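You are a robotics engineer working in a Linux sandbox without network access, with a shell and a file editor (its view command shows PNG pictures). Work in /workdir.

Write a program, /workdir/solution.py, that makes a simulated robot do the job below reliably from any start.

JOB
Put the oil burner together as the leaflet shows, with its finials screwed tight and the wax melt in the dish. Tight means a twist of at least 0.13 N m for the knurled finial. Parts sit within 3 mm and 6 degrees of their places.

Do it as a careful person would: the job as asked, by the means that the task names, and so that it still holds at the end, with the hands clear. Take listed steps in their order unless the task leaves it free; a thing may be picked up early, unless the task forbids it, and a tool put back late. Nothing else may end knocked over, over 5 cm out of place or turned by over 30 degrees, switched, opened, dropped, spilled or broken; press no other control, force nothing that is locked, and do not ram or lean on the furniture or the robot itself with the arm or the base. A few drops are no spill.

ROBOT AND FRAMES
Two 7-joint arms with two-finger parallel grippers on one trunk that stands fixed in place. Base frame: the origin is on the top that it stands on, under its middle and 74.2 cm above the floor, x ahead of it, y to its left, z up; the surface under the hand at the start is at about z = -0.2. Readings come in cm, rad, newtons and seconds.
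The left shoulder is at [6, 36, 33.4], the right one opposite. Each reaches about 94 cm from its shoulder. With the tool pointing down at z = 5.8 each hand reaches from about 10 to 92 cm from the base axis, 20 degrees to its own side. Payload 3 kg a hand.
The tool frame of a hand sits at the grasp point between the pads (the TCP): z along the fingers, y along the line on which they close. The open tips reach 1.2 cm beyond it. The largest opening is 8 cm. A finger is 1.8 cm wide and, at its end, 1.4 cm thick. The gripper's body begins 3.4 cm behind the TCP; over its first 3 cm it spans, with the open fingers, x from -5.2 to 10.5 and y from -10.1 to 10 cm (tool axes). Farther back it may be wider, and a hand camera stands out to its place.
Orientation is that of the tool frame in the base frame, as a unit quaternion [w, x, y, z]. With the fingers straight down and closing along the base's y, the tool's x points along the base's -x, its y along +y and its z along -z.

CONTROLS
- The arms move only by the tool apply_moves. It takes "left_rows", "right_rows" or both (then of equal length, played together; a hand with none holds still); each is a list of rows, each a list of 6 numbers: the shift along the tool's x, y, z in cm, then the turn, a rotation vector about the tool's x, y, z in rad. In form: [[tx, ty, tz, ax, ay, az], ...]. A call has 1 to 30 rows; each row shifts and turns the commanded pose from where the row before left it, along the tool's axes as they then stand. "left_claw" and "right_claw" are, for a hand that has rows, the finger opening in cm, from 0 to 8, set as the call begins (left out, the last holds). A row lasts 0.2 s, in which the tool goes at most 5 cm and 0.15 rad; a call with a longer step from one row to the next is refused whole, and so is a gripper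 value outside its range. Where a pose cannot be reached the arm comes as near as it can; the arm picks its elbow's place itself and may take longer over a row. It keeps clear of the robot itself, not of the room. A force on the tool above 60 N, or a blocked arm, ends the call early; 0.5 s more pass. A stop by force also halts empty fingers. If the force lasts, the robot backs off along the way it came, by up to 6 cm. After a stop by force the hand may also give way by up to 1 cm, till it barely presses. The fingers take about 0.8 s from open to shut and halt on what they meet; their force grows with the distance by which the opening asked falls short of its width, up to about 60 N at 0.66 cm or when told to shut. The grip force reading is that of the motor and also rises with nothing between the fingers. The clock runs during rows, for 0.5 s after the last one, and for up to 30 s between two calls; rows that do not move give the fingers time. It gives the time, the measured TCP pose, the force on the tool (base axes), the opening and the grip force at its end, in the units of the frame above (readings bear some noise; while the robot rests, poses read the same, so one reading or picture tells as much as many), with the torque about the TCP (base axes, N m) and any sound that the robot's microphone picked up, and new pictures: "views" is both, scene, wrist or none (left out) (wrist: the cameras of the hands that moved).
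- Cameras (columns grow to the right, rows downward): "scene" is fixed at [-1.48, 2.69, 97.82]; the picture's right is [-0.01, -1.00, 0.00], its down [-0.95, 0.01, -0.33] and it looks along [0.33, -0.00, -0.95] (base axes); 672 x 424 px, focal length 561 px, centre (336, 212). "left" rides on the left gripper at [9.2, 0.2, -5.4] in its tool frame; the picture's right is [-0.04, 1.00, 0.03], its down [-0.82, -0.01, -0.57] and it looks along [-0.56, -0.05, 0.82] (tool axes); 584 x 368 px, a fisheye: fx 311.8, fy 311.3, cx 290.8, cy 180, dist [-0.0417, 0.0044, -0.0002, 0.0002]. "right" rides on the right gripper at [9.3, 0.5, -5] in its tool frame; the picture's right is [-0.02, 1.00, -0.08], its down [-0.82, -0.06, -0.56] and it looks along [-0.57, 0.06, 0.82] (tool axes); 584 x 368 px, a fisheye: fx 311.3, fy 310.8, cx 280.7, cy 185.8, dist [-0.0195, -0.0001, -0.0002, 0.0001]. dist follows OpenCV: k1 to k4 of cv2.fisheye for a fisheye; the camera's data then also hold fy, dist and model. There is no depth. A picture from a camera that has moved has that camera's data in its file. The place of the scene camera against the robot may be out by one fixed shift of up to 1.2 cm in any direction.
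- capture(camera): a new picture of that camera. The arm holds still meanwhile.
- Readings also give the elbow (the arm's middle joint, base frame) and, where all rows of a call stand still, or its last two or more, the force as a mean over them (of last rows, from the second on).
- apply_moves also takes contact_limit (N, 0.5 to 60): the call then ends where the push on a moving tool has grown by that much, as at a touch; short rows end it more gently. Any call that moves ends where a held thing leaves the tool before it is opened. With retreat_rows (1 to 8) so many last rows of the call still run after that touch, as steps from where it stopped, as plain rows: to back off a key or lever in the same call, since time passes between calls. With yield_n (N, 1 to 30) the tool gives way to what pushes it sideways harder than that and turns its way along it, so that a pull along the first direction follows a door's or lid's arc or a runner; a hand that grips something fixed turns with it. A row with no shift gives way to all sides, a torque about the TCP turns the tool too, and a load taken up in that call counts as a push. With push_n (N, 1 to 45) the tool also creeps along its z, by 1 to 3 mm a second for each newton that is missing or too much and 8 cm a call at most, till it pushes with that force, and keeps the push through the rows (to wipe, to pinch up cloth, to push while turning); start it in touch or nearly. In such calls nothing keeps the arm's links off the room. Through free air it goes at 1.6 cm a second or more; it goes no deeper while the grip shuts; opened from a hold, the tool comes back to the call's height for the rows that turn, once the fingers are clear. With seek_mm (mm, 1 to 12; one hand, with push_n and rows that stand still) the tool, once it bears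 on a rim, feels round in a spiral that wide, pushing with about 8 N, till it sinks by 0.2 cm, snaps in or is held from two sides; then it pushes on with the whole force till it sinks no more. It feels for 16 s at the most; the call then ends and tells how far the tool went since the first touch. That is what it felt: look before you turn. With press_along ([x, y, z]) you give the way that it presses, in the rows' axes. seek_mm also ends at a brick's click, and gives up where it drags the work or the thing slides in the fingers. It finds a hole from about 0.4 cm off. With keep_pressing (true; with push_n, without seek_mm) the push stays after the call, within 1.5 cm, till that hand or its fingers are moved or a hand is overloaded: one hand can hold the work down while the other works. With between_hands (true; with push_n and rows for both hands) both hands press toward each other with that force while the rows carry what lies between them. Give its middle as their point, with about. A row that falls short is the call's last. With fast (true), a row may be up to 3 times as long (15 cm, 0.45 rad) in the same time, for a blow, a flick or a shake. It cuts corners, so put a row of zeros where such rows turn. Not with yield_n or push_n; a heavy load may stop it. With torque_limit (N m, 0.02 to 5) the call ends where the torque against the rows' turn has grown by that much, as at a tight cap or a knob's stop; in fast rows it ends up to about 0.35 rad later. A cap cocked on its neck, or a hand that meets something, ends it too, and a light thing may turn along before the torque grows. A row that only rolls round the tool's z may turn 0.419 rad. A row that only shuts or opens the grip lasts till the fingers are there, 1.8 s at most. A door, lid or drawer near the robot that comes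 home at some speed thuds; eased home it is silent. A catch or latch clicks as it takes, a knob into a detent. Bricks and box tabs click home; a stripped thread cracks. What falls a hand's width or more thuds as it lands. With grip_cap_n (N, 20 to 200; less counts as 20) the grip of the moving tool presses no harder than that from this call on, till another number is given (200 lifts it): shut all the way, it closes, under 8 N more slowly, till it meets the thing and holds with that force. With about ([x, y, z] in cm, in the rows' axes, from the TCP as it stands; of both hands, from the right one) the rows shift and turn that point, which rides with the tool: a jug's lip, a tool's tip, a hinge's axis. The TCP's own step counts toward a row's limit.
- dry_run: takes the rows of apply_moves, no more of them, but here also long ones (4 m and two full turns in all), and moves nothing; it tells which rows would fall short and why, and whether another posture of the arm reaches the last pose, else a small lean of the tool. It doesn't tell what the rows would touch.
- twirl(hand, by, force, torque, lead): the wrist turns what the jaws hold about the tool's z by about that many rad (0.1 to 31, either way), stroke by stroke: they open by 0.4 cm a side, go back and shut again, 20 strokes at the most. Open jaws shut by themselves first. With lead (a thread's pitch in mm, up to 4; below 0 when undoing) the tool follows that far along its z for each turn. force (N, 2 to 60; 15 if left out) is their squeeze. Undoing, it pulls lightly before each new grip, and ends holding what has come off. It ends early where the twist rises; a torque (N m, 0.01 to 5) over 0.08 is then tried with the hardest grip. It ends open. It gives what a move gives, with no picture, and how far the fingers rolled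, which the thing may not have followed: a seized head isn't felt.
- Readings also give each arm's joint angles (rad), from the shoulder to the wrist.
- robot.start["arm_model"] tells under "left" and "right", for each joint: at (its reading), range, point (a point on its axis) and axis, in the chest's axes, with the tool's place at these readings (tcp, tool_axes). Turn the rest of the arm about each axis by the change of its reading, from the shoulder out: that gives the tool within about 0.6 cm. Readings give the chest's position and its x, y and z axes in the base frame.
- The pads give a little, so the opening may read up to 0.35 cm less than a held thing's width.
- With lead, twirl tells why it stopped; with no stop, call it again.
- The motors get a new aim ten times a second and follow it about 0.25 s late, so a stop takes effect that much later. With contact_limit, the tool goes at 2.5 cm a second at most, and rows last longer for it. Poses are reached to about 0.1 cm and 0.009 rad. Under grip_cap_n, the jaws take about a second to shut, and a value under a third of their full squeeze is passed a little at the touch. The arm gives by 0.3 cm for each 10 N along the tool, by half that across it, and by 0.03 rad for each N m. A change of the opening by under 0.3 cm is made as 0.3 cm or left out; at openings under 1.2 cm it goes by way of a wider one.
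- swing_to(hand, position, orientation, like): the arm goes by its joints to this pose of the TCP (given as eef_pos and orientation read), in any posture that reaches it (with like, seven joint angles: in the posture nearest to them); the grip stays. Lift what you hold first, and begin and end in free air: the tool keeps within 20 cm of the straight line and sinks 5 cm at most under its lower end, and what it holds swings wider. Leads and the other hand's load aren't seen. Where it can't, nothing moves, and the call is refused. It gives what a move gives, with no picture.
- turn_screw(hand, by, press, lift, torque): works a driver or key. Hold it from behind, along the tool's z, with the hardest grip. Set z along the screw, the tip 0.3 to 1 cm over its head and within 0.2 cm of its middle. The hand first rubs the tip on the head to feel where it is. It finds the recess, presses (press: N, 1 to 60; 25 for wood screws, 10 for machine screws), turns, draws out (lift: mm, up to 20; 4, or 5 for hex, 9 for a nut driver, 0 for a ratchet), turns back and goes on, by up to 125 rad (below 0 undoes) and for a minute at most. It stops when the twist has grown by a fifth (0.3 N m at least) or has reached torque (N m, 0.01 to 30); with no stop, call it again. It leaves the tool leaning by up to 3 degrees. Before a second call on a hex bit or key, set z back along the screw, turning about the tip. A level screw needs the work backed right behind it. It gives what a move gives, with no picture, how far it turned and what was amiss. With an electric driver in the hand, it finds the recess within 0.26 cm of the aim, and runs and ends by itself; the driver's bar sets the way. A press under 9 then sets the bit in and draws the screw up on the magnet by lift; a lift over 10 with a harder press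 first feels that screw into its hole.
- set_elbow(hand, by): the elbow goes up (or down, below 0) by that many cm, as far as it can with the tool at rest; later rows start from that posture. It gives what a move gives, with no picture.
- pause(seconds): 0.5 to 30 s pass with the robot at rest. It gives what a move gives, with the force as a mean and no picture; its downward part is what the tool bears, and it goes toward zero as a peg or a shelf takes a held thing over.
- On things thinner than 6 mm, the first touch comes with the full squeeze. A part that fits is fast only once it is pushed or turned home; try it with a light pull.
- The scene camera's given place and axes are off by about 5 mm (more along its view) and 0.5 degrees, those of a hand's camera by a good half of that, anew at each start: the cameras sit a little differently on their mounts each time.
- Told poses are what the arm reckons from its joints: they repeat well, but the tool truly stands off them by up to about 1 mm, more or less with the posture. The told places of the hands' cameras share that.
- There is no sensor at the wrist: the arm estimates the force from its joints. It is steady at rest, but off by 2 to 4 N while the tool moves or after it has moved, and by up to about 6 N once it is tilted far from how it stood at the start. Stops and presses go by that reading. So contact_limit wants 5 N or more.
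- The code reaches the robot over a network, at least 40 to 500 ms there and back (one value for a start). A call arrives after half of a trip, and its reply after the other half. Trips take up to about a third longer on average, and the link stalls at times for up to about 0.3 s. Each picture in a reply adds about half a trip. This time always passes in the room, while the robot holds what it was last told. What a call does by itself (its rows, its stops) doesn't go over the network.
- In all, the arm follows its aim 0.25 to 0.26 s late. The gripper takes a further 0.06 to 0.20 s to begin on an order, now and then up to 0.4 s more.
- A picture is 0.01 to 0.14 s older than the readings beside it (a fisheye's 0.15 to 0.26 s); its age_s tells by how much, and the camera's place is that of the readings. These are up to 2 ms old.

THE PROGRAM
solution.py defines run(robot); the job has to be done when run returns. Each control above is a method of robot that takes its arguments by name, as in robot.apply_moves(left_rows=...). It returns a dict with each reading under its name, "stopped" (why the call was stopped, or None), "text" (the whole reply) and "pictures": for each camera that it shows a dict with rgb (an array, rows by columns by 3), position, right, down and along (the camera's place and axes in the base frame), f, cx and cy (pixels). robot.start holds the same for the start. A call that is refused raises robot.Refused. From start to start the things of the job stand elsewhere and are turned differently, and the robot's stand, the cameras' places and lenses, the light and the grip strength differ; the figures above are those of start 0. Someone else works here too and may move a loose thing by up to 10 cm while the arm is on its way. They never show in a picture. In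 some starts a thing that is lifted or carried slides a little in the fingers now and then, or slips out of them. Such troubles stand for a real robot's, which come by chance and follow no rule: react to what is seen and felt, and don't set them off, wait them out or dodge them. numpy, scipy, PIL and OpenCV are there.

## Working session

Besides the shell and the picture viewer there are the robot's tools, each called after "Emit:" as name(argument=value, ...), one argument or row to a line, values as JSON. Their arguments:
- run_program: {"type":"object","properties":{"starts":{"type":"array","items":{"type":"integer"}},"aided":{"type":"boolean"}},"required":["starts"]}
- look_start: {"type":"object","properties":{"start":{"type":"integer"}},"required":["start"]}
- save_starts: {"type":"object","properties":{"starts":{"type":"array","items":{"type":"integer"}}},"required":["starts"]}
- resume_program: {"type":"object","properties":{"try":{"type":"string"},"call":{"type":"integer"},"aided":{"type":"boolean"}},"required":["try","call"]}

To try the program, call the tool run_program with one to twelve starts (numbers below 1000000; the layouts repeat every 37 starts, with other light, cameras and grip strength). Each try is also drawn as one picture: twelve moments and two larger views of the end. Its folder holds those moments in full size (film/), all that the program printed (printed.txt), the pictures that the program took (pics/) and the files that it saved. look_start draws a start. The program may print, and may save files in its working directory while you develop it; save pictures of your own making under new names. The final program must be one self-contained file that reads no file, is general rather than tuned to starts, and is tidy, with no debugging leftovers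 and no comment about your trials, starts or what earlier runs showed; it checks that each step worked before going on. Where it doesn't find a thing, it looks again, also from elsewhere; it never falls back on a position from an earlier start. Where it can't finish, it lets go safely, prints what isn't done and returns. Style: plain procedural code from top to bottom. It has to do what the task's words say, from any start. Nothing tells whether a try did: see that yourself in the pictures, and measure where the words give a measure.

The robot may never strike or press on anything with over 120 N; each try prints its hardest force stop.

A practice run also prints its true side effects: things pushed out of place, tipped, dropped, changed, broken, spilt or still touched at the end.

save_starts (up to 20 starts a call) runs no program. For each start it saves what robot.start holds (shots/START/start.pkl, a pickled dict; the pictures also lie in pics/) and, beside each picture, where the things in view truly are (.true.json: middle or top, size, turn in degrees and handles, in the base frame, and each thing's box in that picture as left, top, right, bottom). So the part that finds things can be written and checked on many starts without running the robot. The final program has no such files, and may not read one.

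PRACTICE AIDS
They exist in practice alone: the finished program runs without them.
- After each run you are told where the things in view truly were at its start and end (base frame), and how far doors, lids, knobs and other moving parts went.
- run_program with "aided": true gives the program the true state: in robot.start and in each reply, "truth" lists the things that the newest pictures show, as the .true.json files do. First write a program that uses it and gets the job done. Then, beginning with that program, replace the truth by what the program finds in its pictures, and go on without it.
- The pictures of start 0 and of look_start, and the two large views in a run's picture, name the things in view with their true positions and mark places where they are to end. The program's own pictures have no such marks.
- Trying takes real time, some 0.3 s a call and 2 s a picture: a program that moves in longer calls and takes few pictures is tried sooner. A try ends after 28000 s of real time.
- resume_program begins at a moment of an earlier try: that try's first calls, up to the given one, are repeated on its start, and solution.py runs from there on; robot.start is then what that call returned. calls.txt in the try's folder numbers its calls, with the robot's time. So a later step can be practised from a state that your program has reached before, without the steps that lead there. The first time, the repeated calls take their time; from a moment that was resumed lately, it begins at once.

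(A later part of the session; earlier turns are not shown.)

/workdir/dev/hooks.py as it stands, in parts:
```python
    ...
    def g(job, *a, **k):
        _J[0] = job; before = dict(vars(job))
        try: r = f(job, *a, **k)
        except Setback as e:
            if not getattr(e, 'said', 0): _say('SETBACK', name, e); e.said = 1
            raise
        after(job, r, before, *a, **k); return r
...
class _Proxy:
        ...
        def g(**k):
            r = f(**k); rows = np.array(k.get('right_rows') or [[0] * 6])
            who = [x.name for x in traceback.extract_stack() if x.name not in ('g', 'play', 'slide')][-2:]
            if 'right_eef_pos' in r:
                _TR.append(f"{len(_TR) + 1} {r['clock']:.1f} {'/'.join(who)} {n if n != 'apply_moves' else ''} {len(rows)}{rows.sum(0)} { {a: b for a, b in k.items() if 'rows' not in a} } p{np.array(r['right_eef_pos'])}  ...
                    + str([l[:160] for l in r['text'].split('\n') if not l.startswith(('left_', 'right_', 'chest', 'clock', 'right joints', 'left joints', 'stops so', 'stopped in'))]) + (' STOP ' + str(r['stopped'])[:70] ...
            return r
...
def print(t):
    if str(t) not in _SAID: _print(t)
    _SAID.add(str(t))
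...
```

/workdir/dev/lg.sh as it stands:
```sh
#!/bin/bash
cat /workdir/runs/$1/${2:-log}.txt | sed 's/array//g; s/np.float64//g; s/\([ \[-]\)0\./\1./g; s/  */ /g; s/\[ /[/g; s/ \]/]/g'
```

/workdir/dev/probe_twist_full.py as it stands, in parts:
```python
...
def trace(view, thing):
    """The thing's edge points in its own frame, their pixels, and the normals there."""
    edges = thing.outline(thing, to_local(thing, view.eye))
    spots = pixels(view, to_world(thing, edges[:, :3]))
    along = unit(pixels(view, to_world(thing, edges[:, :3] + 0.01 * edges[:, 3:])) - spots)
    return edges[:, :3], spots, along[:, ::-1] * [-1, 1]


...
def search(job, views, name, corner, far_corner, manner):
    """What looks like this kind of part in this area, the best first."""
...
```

```bash
cd /workdir; cat src/g_arm.py; ls runs | tail -12; for r in runs/042_*; do echo $r; grep -E "^-?[0-9]\.[0-9]+/" $r/printed.txt | cut -c1-330; done
```

```text
# ---------------------------------------------------------------- the arm's joints

def load_arm(start, hand):
    model, chest = start["arm_model"][hand], np.array(start["chest position"])
    return Record(at=np.array(model["at"]), range=np.array(model["range"]), axis=unit(np.array(model["axis"])),
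                  point=np.array(model["point"]) + chest, tcp=np.array(model["tcp"]) + chest,
                  R=turn(turn_of(np.transpose(model["tool_axes"]))))


def forward(arm, joints):
    """For rows of joint angles: the tool's places and axes, and the joints' places and axes."""
    joints = np.atleast_2d(joints)
    R, shift = np.tile(np.eye(3), (len(joints), 1, 1)), np.zeros(3)
    points, axes = [], []
    for point, axis, angles in zip(arm.point, arm.axis, (joints - arm.at).T):
        points.append(R @ point + shift)
        axes.append(R @ axis)
        R = R @ spin(axis, angles)
        shift = points[-1] - R @ point
    return R @ arm.tcp + shift, R @ arm.R, np.stack(points, 1), np.stack(axes, 1)


def angle_about(axis, u, v):
    return np.arctan2(np.cross(u, v) @ axis, (u * v).sum(-1) - (u @ axis) * (v @ axis))


def two_turns(first, second, u, v, branch):
    """The angles about two crossing axes that take u to v, and where such angles exist."""
    cosine, normal = first @ second, np.cross(first, second)
    a = (v @ first - cosine * (u @ second)) / (1 - cosine ** 2)
    b = (u @ second - cosine * (v @ first)) / (1 - cosine ** 2)
    rest = ((u * u).sum(-1) - a * a - b * b - 2 * a * b * cosine) / (normal @ normal)
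    between = np.outer(a, first) + np.outer(b, second) + np.outer(branch * np.sqrt(np.abs(rest)), normal)
    return angle_about(first, between, v), angle_about(second, u, between), rest >= 0


def strain(joints):
    """How awkward a posture is: the elbow swung aside or folded tight, the wrist twisted or bent back."""
    _, q2, q3, q4, q5, q6, _ = np.transpose(joints)
    return (12 * (np.sin(q2) * np.sin(q3)) ** 2 + 0.2 * q3 ** 2 + 8 * np.maximum(q4 - 2.95, 0)
            + 0.3 * q5 ** 2 + 3 * np.maximum(0.2 - q6, 0))


def posture(arm, p, R):
    """Joint angles for this tool pose with the elbow up, the wrist in front and room in every joint, or None."""
    axis, (shoulder, elbow, wrist) = arm.axis, arm.point[[0, 3, 5]]
    d7, branch1, branch5 = grid(np.linspace(*arm.range[6], 120) - arm.at[6], [1, -1], [1, -1]).reshape(-1, 3).T
    R7 = R @ arm.R.T
    R6 = R7 @ spin(axis[6], -d7)
    reach = p + R7 @ (arm.point[6] - arm.tcp) + R6 @ (wrist - arm.point[6]) - shoulder
    upper, lower = np.linalg.norm(shoulder - elbow), np.linalg.norm(wrist - elbow)
    cosine = (upper ** 2 + lower ** 2 - (reach ** 2).sum(1)) / (2 * upper * lower)
    d4 = angle_about(axis[3], wrist - elbow, shoulder - elbow) % (2 * np.pi) - np.arccos(np.clip(cosine, -1, 1))
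    R4 = spin(axis[3], d4)
    d5, d6, wrist_ok = two_turns(axis[4], axis[5], -np.einsum("nji,nj->ni", R6, reach),
                                 (shoulder - elbow) @ R4 + elbow - wrist, branch5)
    R3 = R6 @ (R4 @ spin(axis[4], d5) @ spin(axis[5], d6)).transpose(0, 2, 1)
    d1, d2, shoulder_ok = two_turns(axis[0], axis[1], axis[2][None], R3 @ axis[2], branch1)
    d3 = angle_about(axis[2], axis[3], (spin(axis[0], d1) @ spin(axis[1], d2)).transpose(0, 2, 1) @ R3 @ axis[3])
    middle = arm.range.mean(1)
    joints = (np.stack([d1, d2, d3, d4, d5, d6, d7], 1) + arm.at - middle + np.pi) % (2 * np.pi) - np.pi + middle
    room = np.minimum(joints - arm.range[:, 0], arm.range[:, 1] - joints) - [0.2, 0.1, 1.1, 0.025, 1.4, 0.1, 0.25]
    joints = joints[(np.abs(cosine) < 1) & wrist_ok & shoulder_ok & (room > 0).all(1)
                    & (reach[:, 0] > 3) & (strain(joints) < 4)]
    return joints[strain(joints).argmin()] if len(joints) else None
037_start174
038_start174
039_start174
040_start174
041_start174
042_start121
042_start123
042_start126
042_start128
042_start129
042_start140
042_start174
runs/042_start121
0.29/9 ok
0.32/9 ok
-0.07/17 0.32/11 ok 0.39/8 0.56/8 0.69/8 0.75/9 0.68/6 0.51/3 0.42/2 0.28/1
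runs/042_start123
-0.01/16 0.03/18 -0.04/17 0.39/10 ok
-0.01/17 -0.02/18 0.02/16 0.38/13 ok
-0.01/18 -0.07/17 0.29/13 ok 0.48/15 0.50/7 0.32/3 0.22/1 0.21/1 0.22/2 0.22/1 0.29/2
runs/042_start126
0.13/16 0.25/9 ok
0.02/17 0.29/6 ok
0.04/17 -0.04/17 0.40/9 ok 0.37/3 0.27/3 0.28/3 0.34/3 0.37/3 0.58/5 0.64/5 0.63/5
runs/042_start128
0.00/0 0.01/2 0.05/1 0.10/2 0.08/4 0.17/1 0.14/2 0.17/5 0.20/3 0.18/2 0.25/2 ok
-0.00/5 0.14/7 0.30/6 ok
0.21/5 -0.04/1 0.21/2 ok 0.24/5 0.16/2 0.13/1 -0.04/1 0.02/1 0.15/0 0.03/0 -0.04/0
runs/042_start129
0.10/5 0.14/1 0.39/9 ok
0.19/5 0.21/4 ok
0.23/7 ok 0.35/8 0.42/6 0.25/3 0.18/1 0.14/1 0.07/1 0.18/0 0.09/0
runs/042_start140
-0.01/16 -0.02/17 0.09/17 0.10/7 0.24/9 ok
-0.00/17 0.09/17 0.08/17 0.23/7 ok
-0.06/17 -0.01/17 0.41/16 ok 0.26/4 0.14/1 0.20/1 0.01/0 0.12/1 0.20/1 0.15/1 0.05/1
runs/042_start174
-0.01/17 0.06/18 0.01/17 0.32/16 ok
-0.12/18 0.02/17 -0.01/15 0.39/15 ok
-0.04/17 -0.07/17 0.08/17 0.55/11 ok 0.64/7 0.40/3 0.28/2 0.26/2 0.22/1 0.22/2 0.30/1 0.29/2
```

```bash
cd /workdir; cat dev/hooks.py | cut -c1-200; cat dev/probe_twist_full.py | tail -50 | cut -c1-200; ls runs/042_start128
```

```text
# ---- DEV HOOKS
import pickle, time, traceback
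np.set_printoptions(precision=2, suppress=True, linewidth=200)
_LOG, _TXT, _J = [], [], [None]
_NAMES = {'cup': 'candle cup', 'tea light': 'tea light', 'shield': 'wind shield', 'ring': 'dish ring', 'column': 'wooden column', 'dish': 'ceramic dish', 'melt': 'wax melt', 'finial': 'finial'}
def _say(*a):
    _TXT.append(f"{_J[0].now['clock']:.0f} " + ' '.join(f'{x:.2f}' if isinstance(x, (float, np.floating)) else str(x) for x in a))
def _err(part):
    T = [t for t in _J[0].now.get('truth') or [] if _NAMES[part.name] in t['name']]
    m = middle_of(part); s = f"{part.name}{m} t{tilt(part.R):.0f} c{getattr(part,'colour',0):.2f} e{getattr(part,'edges',0):.2f}"
    if not T: return s
    t = min(T, key=lambda t: np.linalg.norm(m - t['centre'])); return s + f" err{m - t['centre']} T{t['tilt']}"
def _wrap(name, after):
    f = globals()[name]
    def g(job, *a, **k):
        _J[0] = job; before = dict(vars(job))
        try: r = f(job, *a, **k)
        except Setback as e:
            if not getattr(e, 'said', 0): _say('SETBACK', name, e); e.said = 1
            raise
        after(job, r, before, *a, **k); return r
    globals()[name] = g
def _plain(x): return {k: v for k, v in vars(x).items() if k not in ('outline', 'rest', 'seen')} if x is not None else None
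def _look(job, v, b):
    c = dict(job.now['pictures']['right']); c['rgb'] = cv2.imencode('.png', c['rgb'])[1]
    c.update(p=v.p, R=v.R, gap=v.gap, truth=job.now.get('truth'), mount=job.mount, base=_plain(job.base), held=_plain(job.held), clock=job.now['clock'],
             room=job.room, clutter=getattr(job,"clutter",None), white=getattr(job, 'white', None), green=getattr(job, 'green', None), q=job.now['right_joint angles'], ql=job.now['left_joint angles'],
             tag=[f.name for f in traceback.extract_stack() if f.name not in ('g', '_look')][-1], loose=[_plain(p) for p in job.loose], fitted=[_plain(p) for p in job.fitted])
    _LOG.append(c)
def _world(job, h):
    p, R = pose(job); return changed(h, p=p + R @ h.p, R=R @ h.R)
def _play(job, r, b, rows, hand='right', **k):
    t = job.now['text']
    if r or 'out of reach' in t or 'heard' in t or 'seek_mm' in k:
        _say('  stop', pose(job)[0], job.now['right_wrist_force'], list(k), [l[:110] for l in t.split('\n') if not l.startswith(('left_', 'right_', 'chest', 'clock', 'right joints', 'left joints', 'st
_wrap('look', _look); _wrap('play', _play)
_wrap('take_stock', lambda job, r, b, v: _say('stock #%d' % len(_LOG), job.base.p, job.base.scale, job.mount, *['\n     ' + _err(p) for p in job.loose]))
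_wrap('sight', lambda job, r, b, v, p: _say('  sight #%d' % (len(_LOG) - 1), r and _err(r)))
_wrap('push_free', lambda job, r, b, p: _say('PUSHED', _err(p), job.failed[-1][0], pose(job)[0]))
_wrap('close_in', lambda job, r, b, p: r and _say('GRASP', _err(p), 'direct', r.direct, 'room', r.room, 'tilt', tilt(-r.poses[0][1]), 'cost', r.cost))
_wrap('square_up', lambda job, r, b: _say('  square', r, b['held'].p))
_wrap('take_hold', lambda job, r, b, p, g: _say('  held', job.now['right_finger_gap'], _err(_world(job, job.held))))
_wrap('check_grip', lambda job, r, b: _say('  grip #%d' % (len(_LOG) - 1), job.held.p - b['held'].p, np.degrees(turn_of(job.held.R @ b['held'].R.T)), _err(_world(job, job.held))))
_wrap('follow_base', lambda job, r, b, v: _say('  base', job.base is not b['base'], job.base.p - b['base'].p, edge_share(v, job.base)))
_wrap('lower', lambda job, r, b, *a: _say('  lower', r))
_wrap('see_seat', lambda job, r, b, s, *a: _say('SEAT #%d' % (len(_LOG) - 1), r and (r.seated, getattr(r,'seen',r).p - seat_of(job, s).p, _err(getattr(r,'seen',r)))))
_wrap('set_aside', lambda job, r, b: _say('ASIDE', _err(job.loose[-1])))
_wrap('screw_down', lambda job, r, b, s: _say('SCREWED'))
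_wrap('falls_short', lambda job, r, b, rows: r and _say('  SHORT', job.robot.dry_run(right_rows=np.array(rows[:30]).tolist())['text'][20:170]))
_wrap('travel', lambda job, r, b, p, R: None)
_wrap('back_out', lambda job, r, b: None)
_wrap('try_step', lambda job, r, b, s: None)
_TR = []
class _Proxy:
    def __init__(self, r): self._r = r
    def __getattr__(self, n):
        f = getattr(self._r, n)
        if n in ('start', 'Refused'): return f
        def g(**k):
            r = f(**k); rows = np.array(k.get('right_rows') or [[0] * 6])
            who = [x.name for x in traceback.extract_stack() if x.name not in ('g', 'play', 'slide')][-2:]
            if 'right_eef_pos' in r:
                _TR.append(f"{len(_TR) + 1} {r['clock']:.1f} {'/'.join(who)} {n if n != 'apply_moves' else ''} {len(rows)}{rows.sum(0)} { {a: b for a, b in k.items() if 'rows' not in a} } p{np.array(r
                    + str([l[:160] for l in r['text'].split('\n') if not l.startswith(('left_', 'right_', 'chest', 'clock', 'right joints', 'left joints', 'stops so', 'stopped in'))]) + (' STOP ' + st
            return r
        return g
_print, _SAID = print, set()
def print(t):
    if str(t) not in _SAID: _print(t)
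    _SAID.add(str(t))
_run = run
def run(robot):
    try: _run(_Proxy(robot))
    except Exception: _say(traceback.format_exc()); _print('EXC', traceback.format_exc()[-150:])
    finally:
        open('trace.txt', 'w').write('\n'.join(_TR) + '\n'); open('log.txt', 'w').write('\n'.join(_TXT) + '\n')
        _print('fitted', len(_J[0].fitted), 'clock', _J[0].now['clock'], 'cpu', round(time.process_time()))
        pickle.dump(_LOG, open('log.pkl', 'wb'))
        for step in STEPS:
            do_step(job, step)
            job.base.built += 1
    except (Setback, robot.Refused) as trouble:
        print(f"Stopped: {trouble}. Not done: " + ", ".join(step[0] for step in STEPS[len(job.fitted):]))
    if job.base is not None:
        leave(job)

_ST = {"arm_model": {"left": {"at": [0.11606, -0.4688, 0.10088, 2.48675, 0.05044, 1.12102, 0.18483], "range": [[-2.86234, 2.86234], [-1.72788, 1.72788], [-2.86234, 2.86234], [0.10472, 3.03687], [-2.86
ARMS = {h: load_arm(_ST, h) for h in ("left", "right")}


def run(robot):
    job = Record(robot=robot, now={}, arms=ARMS, mount=np.zeros(6), held=None)
    noted(job, robot.start)
    play(job, [np.zeros(6)], views="both")
    fins = [np.array(t['centre']) for t in job.now['truth'] if 'finial' in t['name']]
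    def angle(c):
        play(job, [np.zeros(6)], views="wrist")
        T = [t for t in job.now['truth'] if 'finial' in t['name'] and np.linalg.norm(t['centre'] - c) < 1]
        return [v for k, v in T[0].items() if 'turn' in k or 'yaw' in k][0] if T else None
    def moment():
        m = []
        for _ in range(14):
            play(job, [np.zeros(6)] * 2); m.append(job.now['right_moment'][2])
        return np.mean(m)
    for c in fins:
        d = c - np.mean(fins, 0); D = down((np.degrees(np.arctan2(d[1], d[0])) + 30) % 180 - 30)
        p, R = pose(job)
        follow(job, path_through(job, [(np.r_[c[:2], 20], D)]))
        set_gap(job, 3, force=200)
        slide(job, c + 3 * Z, D); settle(job, c + 0.55 * Z, D, 0.4, contact_limit=8)
        rows = []
        for way in (-1, -1, -1, 1, 1, 1, 1):
            D0 = D @ spin(Z, -0.2 * way)
            settle(job, c + 0.55 * Z, D0, 0.4, within=0.5, contact_limit=8)
            if not rows: a0 = angle(c)
            set_gap(job, 0, force=200)
            for k in range(8):
                play(job, [np.array([0, 0, 0, 0, 0, 0.05 * way])], **({'views': 'wrist'} if k % 2 else {}))
                m = job.now['right_moment'][2]
                if k % 2:
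                    a = [t['yaw'] for t in job.now['truth'] if 'finial' in t['name'] and np.linalg.norm(t['centre'] - c) < 1][0]
                    rows.append(f"{(a0 - a + 180) % 360 - 180:.0f}:{(m + last) / 2:.2f}")
                last = m
            set_gap(job, 2.6)
            rows.append('|')
        print(c, *rows)
        set_gap(job, 3)
        slide(job, np.r_[c[:2], 20], job.aim[1])
calls.txt
film
film.png
log.pkl
log.txt
pics
printed.txt
solution.py
trace.txt
```

```bash
cd /workdir; cat src/h_move.py | sed -n 1,110p
```

```text
# ---------------------------------------------------------------- moving

def pose(job, hand="right"):
    w, x, y, z = job.now[hand + "_orientation"]
    return np.array(job.now[hand + "_eef_pos"], float), Rotation.from_quat([x, y, z, w]).as_matrix()


def noted(job, reply):
    job.now = {**job.now, **reply}
    job.aim = pose(job)
    return reply


def play(job, rows, **options):
    """Run the rows; gives why they were stopped, or None."""
    for first in range(0, len(rows), 30):
        batch = np.array(rows[first:first + 30], float)
        p, R = job.aim
        for row in batch:
            p, R = p + R @ row[:3], R @ turn(row[3:])
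        stopped = noted(job, job.robot.apply_moves(right_rows=batch.tolist(), **options))["stopped"]
        if not stopped and miss(job, p, R) < 0.25:
            # Rows count from the commanded pose, round which the measured one scatters from move to move.
            (now_p, now_R), share = pose(job), 0.3 * batch.any()
            job.aim = p + share * (now_p - p), R @ turn(share * turn_of(R.T @ now_R))
        if job.held is not None and ("left the tool" in str(stopped) or not holds(job, job.held)):
            name, job.held = job.held.name, None
            raise Setback(f"the {name} slipped out of the fingers")
        if stopped:
            return stopped
    return None


def falls_short(job, rows):
    return "fall short" in job.robot.dry_run(right_rows=np.array(rows[:30]).tolist())["text"]


def swing(job, hand, p, R, joints):
    x, y, z, w = Rotation.from_matrix(R).as_quat().tolist()
    noted(job, job.robot.swing_to(hand=hand, position=p.tolist(), orientation=[w, x, y, z], like=joints))


def holds(job, part):
    return -0.6 < job.now["right_finger_gap"] - 2 * part.radius * part.scale < 0.6


def set_gap(job, gap, force=GRIP_FORCE):
    play(job, [np.zeros(6)], right_claw=float(min(gap, 8)), grip_cap_n=force)


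def rows_through(poses, stride=4.5):
    """Rows along straight lines from each of these poses to the next."""
    rows = []
    for (p, R), (end_p, end_R) in zip(poses, poses[1:]):
        vector = turn_of(R.T @ end_R)
        count = int(max(np.linalg.norm(end_p - p) / stride, np.linalg.norm(vector) / 0.14)) + 1
        rows += [np.r_[(end_p - p) @ R @ turn(vector * i / count), vector] / count for i in range(count)]
    return rows


def slide(job, p, R, stride=2.0, **options):
    """Move the tool along a straight line; gives why it was stopped, or None."""
    return play(job, rows_through([job.aim, (p, R)], stride), **options)


def miss(job, p, R):
    """How far the tool is from this pose, a turn counted as it shows 5 cm from the grasp point."""
    now_p, now_R = pose(job)
    return max(np.linalg.norm(now_p - p), 5 * np.linalg.norm(turn_of(now_R.T @ R)))


def settle(job, p, R, stride=2.0, within=0.25, **options):
    """Go to a pose close by, as exactly as the joints allow."""
    for _ in range(3):
        stopped = slide(job, p, R, stride, **options)
        if miss(job, p, R) < 0.1:
            return
        stride = min(stride, 0.15)
    if miss(job, p, R) > within:
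        raise Setback("the hand met something on its way" if stopped else "the arm did not reach its pose")


def sweep(arm, joints, end_joints):
    """Joint angles and tool poses, a row apart, on the straight way through joint space."""
    path = np.linspace(joints, end_joints, 200)
    places, axes = forward(arm, path)[:2]
    turns = np.linalg.norm(turn_of(axes[:-1].transpose(0, 2, 1) @ axes[1:]), axis=1)
    effort = np.cumsum(np.maximum(np.linalg.norm(np.diff(places, axis=0), axis=1) / 4, turns / 0.12))
    marks = np.linspace(0, effort[-1], int(effort[-1]) + 2)[1:-1]
    return [(path[i], places[i], axes[i]) for i in np.searchsorted(effort, marks) + 1]


def path_through(job, stops):
    """The way through these poses, or None if one of them is out of reach. Steep legs of it are straight."""
    arm, joints, path = job.arms["right"], job.now["right_joint angles"], []
    here_p, here_R = pose(job)
    unrolled = posture(arm, here_p, here_R @ spin(Z, -joints[6]))
    if unrolled is not None:
        joints = np.r_[unrolled[:6], unrolled[6] + joints[6]]
    for p, R in stops:
        end_joints = posture(arm, p, R)
        if end_joints is None:
            return None
        if flat(p - here_p) < abs(p[2] - here_p[2]) and np.linalg.norm(R - here_R) < 0.2:
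            path += list(zip(np.linspace(joints, end_joints, 6), np.linspace(here_p, p, 6), [R] * 6))[1:-1]
        else:
            path += sweep(arm, joints, end_joints)
        path.append((end_joints, p, R))
```

```bash
cd /workdir; grep -n "tighten" runs/042_start128/trace.txt | sed -n 1,3p | cut -c1-330; grep -n "screw_down\|tighten" runs/042_start128/trace.txt | grep -v "0.03\]" | sed -n 1,90p | sed 's/array//g; s/np.float64//g; s/\([ \[-]\)0\./\1./g; s/  */ /g; s/\[ /[/g; s/ \]/]/g' | cut -c1-220 | tail -50
```

```text
274:274 639.2 tighten/settle  1[ 0.01 -0.02 -0.06  0.    0.    0.  ] {} p[32.8  15.24 11.11] q[ 0.91  0.43  0.17  2.12 -0.13  0.6  -0.59] F[ 0.   0.5 -0.9] M[ 0.02 -0.23 -0.15] g2.82 []
275:275 640.2 tighten/set_gap  1[0. 0. 0. 0. 0. 0.] {'right_claw': 2.82, 'grip_cap_n': 200} p[32.8  15.23 11.09] q[ 0.91  0.43  0.17  2.12 -0.13  0.6  -0.59] F[ 0.1  0.6 -1. ] M[ 0.02 -0.22 -0.14] g2.82 []
276:276 641.2 _one/tighten  1[0.   0.   0.   0.   0.   0.03] {} p[32.81 15.23 11.09] q[ 0.92  0.43  0.17  2.12 -0.12  0.6  -0.56] F[-0.7  1.1 -0.5] M[-0.12 -0.16 -0.15] g2.82 []
271:271 634.9 screw_down/set_gap 1[. . . . . .] {'right_claw': 2.7955310810778, 'grip_cap_n': 25} p[32.77 15.2 10.98] q[1.28 .43 -.19 2.12 .15 .61 1.3] F[.6 . -2.] M[.16 -.13 -.06] g2.82 []
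272:272 637.0 screw_down/roll_to 6[. . -.03 . . -2.08] {} p[32.78 15.23 10.97] q[.91 .43 .18 2.12 -.13 .6 -.6] F[-.2 .6 -1.1] M[-.05 -.24 -.18] g2.82 []
274:274 639.2 tighten/settle 1[.01 -.02 -.06 . . .] {} p[32.8 15.24 11.11] q[.91 .43 .17 2.12 -.13 .6 -.59] F[. .5 -.9] M[.02 -.23 -.15] g2.82 []
275:275 640.2 tighten/set_gap 1[. . . . . .] {'right_claw': 2.82, 'grip_cap_n': 200} p[32.8 15.23 11.09] q[.91 .43 .17 2.12 -.13 .6 -.59] F[.1 .6 -1.] M[.02 -.22 -.14] g2.82 []
286:286 651.4 tighten/settle 1[-. .02 -.02 -. . .] {} p[32.84 15.2 11.12] q[.96 .43 .13 2.12 -.09 .6 -.32] F[.4 1.2 -1.4] M[-.09 -.12 -.17] g2.82 []
287:287 652.9 tighten/set_gap 1[. . . . . .] {'right_claw': .0, 'grip_cap_n': 200} p[32.84 15.21 11.11] q[.95 .43 .13 2.11 -.08 .61 -.33] F[-.7 1.4 -1.] M[. -.38 -.15] g1.86 []
298:298 664.3 tighten/set_gap 1[. . . . . .] {'right_claw': 2.82, 'grip_cap_n': 25} p[32.85 15.22 11.11] q[1.01 .42 .08 2.12 -.05 .6 -.05] F[-.9 1.9 -.2] M[-.14 -.23 -.06] g2.85 []
300:300 668.1 screw_down/roll_to 9[. . -.05 . . -3.25] {} p[32.73 15.25 11.23] q[.43 .53 .65 2.09 -.51 .68 -3.] F[1.5 .1 -1.] M[.13 -.05 -.04] g2.85 []
301:301 669.1 screw_down/settle 1[. -. .11 -. -. -.01] {} p[32.82 15.26 11.06] q[.44 .54 .65 2.09 -.51 .68 -2.99] F[1.6 .4 -.4] M[-.11 .12 -.02] g2.85 []
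302:302 670.8 screw_down/set_gap 1[. . . . . .] {'right_claw': .0, 'grip_cap_n': 20} p[32.83 15.26 11.06] q[.44 .54 .65 2.09 -.51 .68 -2.99] F[1.5 .5 .] M[-.14 .14 -.08] g1.83 []
303:303 676.1 screw_down/roll_to 12[. . .08 . . 4.72] {'torque_limit': .35} p[32.83 15.18 10.99] q[1.29 .43 -.2 2.12 .15 .61 1.28] F[.9 -3.6 -1.3] M[-.01 -.16 -.13] g1.86 []
304:304 677.3 screw_down/set_gap 1[. . . . . .] {'right_claw': 2.7955310810778, 'grip_cap_n': 25} p[32.78 15.22 10.97] q[1.29 .43 -.2 2.11 .15 .61 1.28] F[-.3 -.1 -2.3] M[.07 -.35 -.21] g2.85 []
305:305 679.4 screw_down/roll_to 6[. . -.03 . . -2.07] {} p[32.76 15.21 10.95] q[.89 .43 .2 2.12 -.15 .61 -.59] F[-1. .1 -2.8] M[.02 -.26 -.07] g2.85 []
307:307 681.6 tighten/settle 1[-.01 -.01 -.07 . . .] {} p[32.75 15.21 11.09] q[.89 .43 .2 2.12 -.14 .61 -.58] F[-.8 1.2 -2.3] M[-.06 -.21 -.15] g2.85 []
308:308 682.7 tighten/set_gap 1[. . . . . .] {'right_claw': 2.85, 'grip_cap_n': 200} p[32.74 15.21 11.07] q[.89 .43 .2 2.12 -.14 .61 -.58] F[-.7 1.1 -2.4] M[-.06 -.2 -.15] g2.85 []
319:319 693.9 tighten/settle 1[-.04 -.01 -.02 . . .] {} p[32.79 15.3 11.15] q[.94 .43 .15 2.11 -.11 .61 -.3] F[-.7 -.7 -1.3] M[.14 -.11 -.22] g2.85 []
320:320 694.9 tighten/settle 1[.02 -.01 .02 . -. .] {} p[32.79 15.29 11.14] q[.94 .43 .15 2.11 -.11 .61 -.3] F[-.7 -.6 -1.5] M[.14 -.11 -.22] g2.85 []
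321:321 696.4 tighten/set_gap 1[. . . . . .] {'right_claw': .0, 'grip_cap_n': 200} p[32.78 15.28 11.03] q[.94 .43 .14 2.12 -.12 .59 -.3] F[-.8 -1.3 -1.9] M[.23 -.47 -.32] g1.86 []
332:332 709.3 tighten/set_gap 1[. . . . . .] {'right_claw': 2.85, 'grip_cap_n': 25} p[32.81 15.26 11.07] q[1.02 .43 .06 2.12 -.05 .6 -.04] F[.2 -.8 -.7] M[.13 -.34 -.04] g2.88 []
334:334 713.1 screw_down/roll_to 9[. . -.05 . . -3.26] {} p[32.76 15.23 11.16] q[.43 .54 .66 2.09 -.53 .68 -2.99] F[-.6 1. -1.5] M[.02 -.09 -.07] g2.88 []
335:335 714.1 screw_down/settle 1[.01 .02 .06 . . -.01] {} p[32.8 15.26 11.04] q[.43 .54 .66 2.09 -.53 .68 -2.99] F[-.5 .5 -1.8] M[-.08 -.13 -.13] g2.88 []
336:336 715.8 screw_down/set_gap 1[. . . . . .] {'right_claw': .0, 'grip_cap_n': 20} p[32.81 15.25 11.14] q[.43 .54 .66 2.09 -.53 .68 -2.99] F[-.4 .8 -1.2] M[. -.19 -.13] g1.86 []
337:337 720.2 screw_down/roll_to 12[. . .08 . . 4.72] {'torque_limit': .35} p[32.85 15.18 11.02] q[1.26 .43 -.17 2.12 .13 .6 1.29] F[1.8 -2.1 -1.] M[.12 .02 -.02] g1.86 []
338:338 721.4 screw_down/set_gap 1[. . . . . .] {'right_claw': 2.7955310810778, 'grip_cap_n': 25} p[32.81 15.28 11.01] q[1.26 .43 -.17 2.11 .13 .61 1.29] F[1.1 -.1 -1.6] M[.01 -.19 -.01] g2.76 []
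339:339 723.4 screw_down/roll_to 6[. . -.03 . . -2.07] {} p[32.86 15.29 11.02] q[.89 .44 .19 2.11 -.15 .61 -.6] F[.3 . -.6] M[.01 -.21 -.07] g2.76 []
341:341 725.6 tighten/settle 1[.01 .03 -.04 -. -. .01] {} p[32.82 15.26 11.14] q[.9 .43 .19 2.11 -.14 .61 -.6] F[.3 -.9 -.9] M[.3 -.13 -.19] g2.76 []
342:342 726.6 tighten/set_gap 1[. . . . . .] {'right_claw': 2.76, 'grip_cap_n': 200} p[32.82 15.25 11.12] q[.9 .43 .19 2.11 -.14 .61 -.6] F[.2 -1.1 -.9] M[.33 -.13 -.19] g2.76 []
353:353 737.9 tighten/settle 1[.01 .03 .01 -. -. -.] {} p[32.75 15.23 11.08] q[.94 .43 .14 2.12 -.11 .61 -.32] F[.1 .1 -.4] M[.04 -.22 -.05] g2.76 []
354:354 739.3 tighten/set_gap 1[. . . . . .] {'right_claw': .0, 'grip_cap_n': 200} p[32.79 15.21 11.08] q[.94 .43 .15 2.12 -.1 .6 -.33] F[1.1 .1 .1] M[.12 -.17 -.05] g1.86 []
365:365 750.8 tighten/set_gap 1[. . . . . .] {'right_claw': 2.76, 'grip_cap_n': 25} p[32.8 15.22 11.07] q[.99 .42 .1 2.12 -.07 .59 -.05] F[-.9 -.5 -1.1] M[.16 -.09 -.02] g2.82 []
367:367 754.6 screw_down/roll_to 9[. . -.05 . . -3.25] {} p[32.78 15.22 11.12] q[.43 .54 .66 2.1 -.52 .68 -3.] F[1.3 -.1 -2.5] M[.19 -.01 -.16] g2.82 []
368:368 755.6 screw_down/settle 1[.01 .01 .05 -. -. -.] {} p[32.73 15.22 11.14] q[.43 .53 .66 2.1 -.52 .67 -2.99] F[.7 -.2 -2.5] M[.07 -.12 -.13] g2.82 []
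369:369 756.6 screw_down/settle 1[.01 .02 .02 . -. -.] {} p[32.83 15.23 11.12] q[.43 .54 .66 2.09 -.52 .68 -2.99] F[.9 .3 -2.5] M[-.08 -.13 -.12] g2.82 []
370:370 758.2 screw_down/set_gap 1[. . . . . .] {'right_claw': .0, 'grip_cap_n': 20} p[32.82 15.24 11.12] q[.43 .54 .66 2.09 -.52 .68 -2.99] F[1.1 .1 -2.5] M[-.03 -.14 -.14] g1.86 []
371:371 763.5 screw_down/roll_to 12[. . .08 . . 4.72] {'torque_limit': .35} p[32.83 15.2 11.01] q[1.27 .43 -.18 2.12 .13 .6 1.29] F[-.4 -3.3 -1.1] M[.27 -.01 -.2] g1.86 []
372:372 764.8 screw_down/set_gap 1[. . . . . .] {'right_claw': 2.7955310810778, 'grip_cap_n': 25} p[32.83 15.21 11.] q[1.27 .43 -.18 2.12 .13 .6 1.29] F[-1.2 -.9 -1.2] M[.26 -.03 -.14] g2.76 []
373:373 766.8 screw_down/roll_to 6[. . -.03 . . -2.07] {} p[32.77 15.26 10.99] q[.91 .43 .17 2.11 -.13 .61 -.61] F[-.3 .3 -2.2] M[.12 -.18 .07] g2.76 []
375:375 769.0 tighten/settle 1[. -. -.04 -. -. .01] {} p[32.78 15.23 11.12] q[.92 .43 .17 2.11 -.13 .61 -.6] F[-.6 -.1 -2.6] M[.1 -.04 -.09] g2.76 []
376:376 770.0 tighten/set_gap 1[. . . . . .] {'right_claw': 2.76, 'grip_cap_n': 200} p[32.78 15.23 11.1] q[.92 .43 .17 2.11 -.13 .61 -.6] F[-.7 -.1 -2.6] M[.1 -.05 -.09] g2.76 []
387:387 781.3 tighten/settle 1[-.01 .03 . -. -. -.] {} p[32.79 15.25 11.06] q[.96 .43 .13 2.12 -.09 .61 -.33] F[-.3 . -1.5] M[.03 -.07 -.3] g2.76 []
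388:388 782.5 tighten/set_gap 1[. . . . . .] {'right_claw': .0, 'grip_cap_n': 200} p[32.82 15.24 11.06] q[.96 .43 .13 2.11 -.09 .61 -.33] F[. -.3 -1.3] M[.03 -.07 -.37] g1.83 []
399:399 793.9 tighten/set_gap 1[. . . . . .] {'right_claw': 2.76, 'grip_cap_n': 25} p[32.83 15.25 11.05] q[1.01 .43 .08 2.12 -.05 .6 -.06] F[-.6 .2 -1.1] M[-.05 -.32 -.22] g2.82 []
401:401 797.8 screw_down/roll_to 9[. . -.05 . . -3.24] {} p[32.75 15.29 11.2] q[.44 .53 .65 2.09 -.52 .67 -2.99] F[-.7 .2 -1.4] M[.04 -.28 -.21] g2.82 []
402:402 798.8 screw_down/settle 1[-.03 .01 .07 -. -. -.] {} p[32.78 15.26 11.15] q[.45 .53 .64 2.1 -.51 .67 -2.99] F[-.8 -.3 -.8] M[-.03 -.24 -.21] g2.82 []
403:403 800.4 screw_down/set_gap 1[. . . . . .] {'right_claw': .0, 'grip_cap_n': 20} p[32.79 15.25 11.15] q[.45 .53 .64 2.1 -.51 .67 -2.99] F[-.6 . -.7] M[-.12 -.21 -.32] g1.89 []
404:404 801.7 screw_down/roll_to 12[. . .08 . . 4.71] {'torque_limit': .35} p[32.78 15.23 11.07] q[.51 .51 .58 2.1 -.45 .66 -2.56] F[-2.3 -1.5 -.4] M[-.02 -.13 -.05] g1.83 [] STOP stopped in row 3 (right hand): the torqu
405:405 803.4 screw_down/set_gap 1[. . . . . .] {'right_claw': 2.7955310810778, 'grip_cap_n': 25} p[32.84 15.24 11.08] q[.51 .51 .58 2.1 -.45 .66 -2.56] F[-1.2 .4 -1.1] M[.11 -.23 -.19] g2.82 []
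406:406 805.2 screw_down/roll_to 5[. . .03 . . 1.78] {} p[32.81 15.21 11.03] q[.83 .44 .25 2.12 -.18 .61 -.95] F[-.7 -.3 -1.1] M[.08 -.19 -.01] g2.82 []
408:408 807.4 tighten/settle 1[.01 -.02 -.03 . . .] {} p[32.86 15.26 11.03] q[.83 .44 .25 2.11 -.18 .61 -.96] F[-1. -.1 -1.2] M[.03 -.18 -.02] g2.82 []
409:409 808.4 tighten/set_gap 1[. . . . . .] {'right_claw': 2.82, 'grip_cap_n': 200} p[32.86 15.26 11.03] q[.83 .44 .25 2.11 -.18 .61 -.96] F[-1. -.1 -1.2] M[.03 -.18 -.02] g2.82 []
```

```bash
cd /workdir; cat > dev/tt.py <<'E'
import re,sys
for run in sys.argv[1:]:
    out=[]
    for l in open(f'/workdir/runs/{run}/trace.txt'):
        if 'tighten' not in l: continue
        M=re.search(r'M\[(.*?)\]',l).group(1).split(); g=re.search(r' g([\d.]+)',l).group(1); q=re.search(r' q\[(.*?)\]',l).group(1).split(); F=re.search(r' F\[(.*?)\]',l).group(1).split()
        if "'right_claw': 0.0" in l: out.append(f'| g{g} q{q[6]} F{",".join(F)}')
        elif '_one/tighten' in l: out.append('%d'%round(100*float(M[2])))
        elif "grip_cap_n': 25" in l: print(*out); out=[]
E
python3 dev/tt.py 042_start128 | head -26; echo; python3 dev/tt.py 042_start121 | head -12
```

```text
-15 -11 -17 -18 6 -12 -5 -17 -15 -10 | g1.86 q-0.33 F-0.7,1.4,-1. -7 2 -7 -12 -19 -10 -21 -8 -17 -11
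-10 -18 -33 -19 -14 -20 7 -12 -8 -9 | g1.86 q-0.3 F-0.8,-1.3,-1.9 -14 -5 8 5 -4 -16 -14 -41 -17 -24
-16 -4 -8 -8 -16 3 6 4 -15 -4 | g1.86 q-0.33 F1.1,0.1,0.1 4 -10 -4 -4 5 15 -2 -6 1 -3
-18 -8 -2 -14 -18 -25 -24 -2 -10 -9 | g1.83 q-0.33 F0.,-0.3,-1.3 5 2 3 0 -7 -8 2 1 -8 -23
-9 -18 -21 -22 -13 -17 -3 8 0 3 | g1.77 q-0.68 F0.1,0.5,-1.9 -19 -30 -20 5 -2 18 2 2 15 15
-12 -25 -20 -4 5 4 -12 -12 -8 -18 | g1.83 q-0.31 F-0.7,0.8,-0.9 7 16 18 4 -9 7 14 16 -5 3
-2 4 -8 -13 -12 -2 -24 -13 -20 -6 | g1.8 q-0.33 F-0.6,0.5,-2.2 17 15 20 14 -9 -2 22 -1 -9 -20
-13 -14 -19 -10 -20 -1 -9 12 3 2 | g1.74 q-0.45 F-1.6,-0.2,0.7 2 0 7 0 14 12 17 19 24 9
-13 -12 -19 -20 -3 -1 -1 -18 -5 -19 | g1.74 q-0.33 F0.9,0.,-2.3 21 24 13 4 8 -1 1 2 12 8
1 8 0 -23 1 -5 -1 -12 -5 -2 | g1.74 q-0.32 F-0.9,0.9,-0.6 -10 7 19 22 9 26 24 29 20 -7
-22 -21 -9 -30 -13 -9 -10 -19 -2 -18 | g1.77 q-0.31 F1.4,0.3,-1.4 -1 6 19 11 8 -4 -2 23 25 8
-5 -3 5 -7 -7 0 9 -1 -10 -8 | g1.8 q-0.68 F0.1,0.4,-1.5 -12 -2 -28 -21 -3 10 0 14 11 -1
-18 6 -2 1 10 -7 -2 8 -10 -2 | g1.77 q-0.33 F-0.4,0.2,-0.2 -6 -8 4 5 20 20 17 28 24 17
5 -8 -7 -15 -8 3 -9 -6 -8 -2 | g1.74 q-0.33 F-1.2,-0.1,0.2 37 34 18 6 20 10 32 41 32 16
-8 -4 -4 -17 -9 -4 -7 -2 -6 -10 | g1.83 q-0.35 F-0.8,0.8,-1.4 19 8 9 30 15 12 19 4 7 11
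11 3 -3 13 -5 -2 -13 17 -1 3 | g1.83 q-0.7 F-3.2,-1.1,-1.1 9 2 -5 0 -20 -10 -6 0 7 9
-11 -8 -3 11 -4 -4 -6 2 -4 5 | g1.77 q-0.35 F-0.4,1.9,-2.2 44 21 18 8 26 19 24 9 14 10
-6 6 7 -8 2 2 13 -2 1 11 | g1.74 q-0.45 F-2.9,-0.2,0.6 16 20 27 17 19 36 37 20 34 37
21 0 3 -2 -19 -8 -11 -3 -8 -2 | g1.8 q-0.47 F-1.9,0.,-1.1 6 6 -8 -2 3 15 13 25 47 28
-10 -12 -10 23 8 -3 3 -5 6 13 | g1.8 q-0.47 F-1.9,0.6,-0.6 14 18 -7 -5 17 6 15 9 30 51
0 3 0 -1 -1 1 6 1 6 -7 | g1.83 q-0.47 F-0.7,1.,-0.8 -8 -5 -11 -13 -6 -10 -4 -4 21 9
8 9 -5 -8 -7 -12 -6 -13 -4 -8 | g1.83 q-0.46 F0.,0.8,-0.3 -15 -13 4 -11 -38 -17 4 16 19 29
-10 -11 13 13 -14 -13 -19 -7 -3 -7 | g1.83 q-0.47 F-2.1,-0.8,-2. 2 -1 -1 1 -22 -5 29 24 17 43
-14 -2 -7 -8 5 -13 -1 -8 10 13 | g1.83 q-0.47 F-1.5,-1.2,0.8 -8 -23 -5 -2 -18 -9 -3 11 21 39
3 23 -2 13 25 -1 -2 -17 2 -11 | g1.83 q-0.47 F-2.,2.6,-1.1 -9 12 -1 -1 -1 -20 -31 8 8 32

5 8 5 4 0 6 3 2 0 2 | g1.9 q-0.46 F2.4,-2.,-0.1 32 47 33 36 43 38 29 23 22 25
-1 -5 -6 -6 -9 -5 -3 -3 -1 -3 | g1.94 q-0.42 F0.9,-3.2,0.3 35 20 25 26 27 28 18 29 33 36
2 -1 -3 -2 2 3 -5 -8 1 -1 | g1.94 q-0.47 F1.7,-0.5,0.6 -9 -13 -5 -4 -2 -8 -9 -8 -13 -13
-7 -7 -4 -5 -11 -8 -6 1 0 -2 | g1.86 q-0.49 F1.6,-3.6,2. 21 20 29 32 19 22 35 36 22 30
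-3 -10 -10 -2 0 0 -1 6 5 9 | g1.94 q-0.5 F2.8,-2.6,0.4 52 32 48 28 41 41 40 40 34 31
-1 -8 -8 -9 -6 -5 -1 -3 -7 -6 | g1.94 q-0.48 F0.9,-1.9,1.4 60 43 56 57 46 54 43 53 53 45
-5 -7 -14 -7 0 -2 -1 -2 -7 -6 | g1.9 q-0.48 F1.7,-3.,-0.1 49 63 79 76 75 63 71 69 48 47
3 3 6 2 2 2 -6 -4 -4 -4 | g1.82 q-0.52 F3.4,-4.7,0.1 68 95 76 84 55 60 86 89 68 68
-3 -8 -9 -9 -8 -13 -6 -10 -12 -10 | g1.82 q-0.46 F0.,-1.4,-1.2 20 35 45 62 82 66 68 74 69 76
-6 -5 -11 -7 -8 -6 -13 -10 -8 -13 | g1.9 q-0.48 F-0.7,-2.9,3. 36 29 26 13 22 48 52 57 66 69
-2 -6 0 -2 -6 -5 -4 -5 -9 -2 | g1.94 q-0.49 F1.2,-1.9,0.6 43 35 33 33 24 17 31 45 51 63
-2 -10 2 5 4 -1 -5 -1 -4 -8 | g1.94 q-0.49 F1.3,-3.,2.3 34 31 33 31 29 17 17 6 29 35
```

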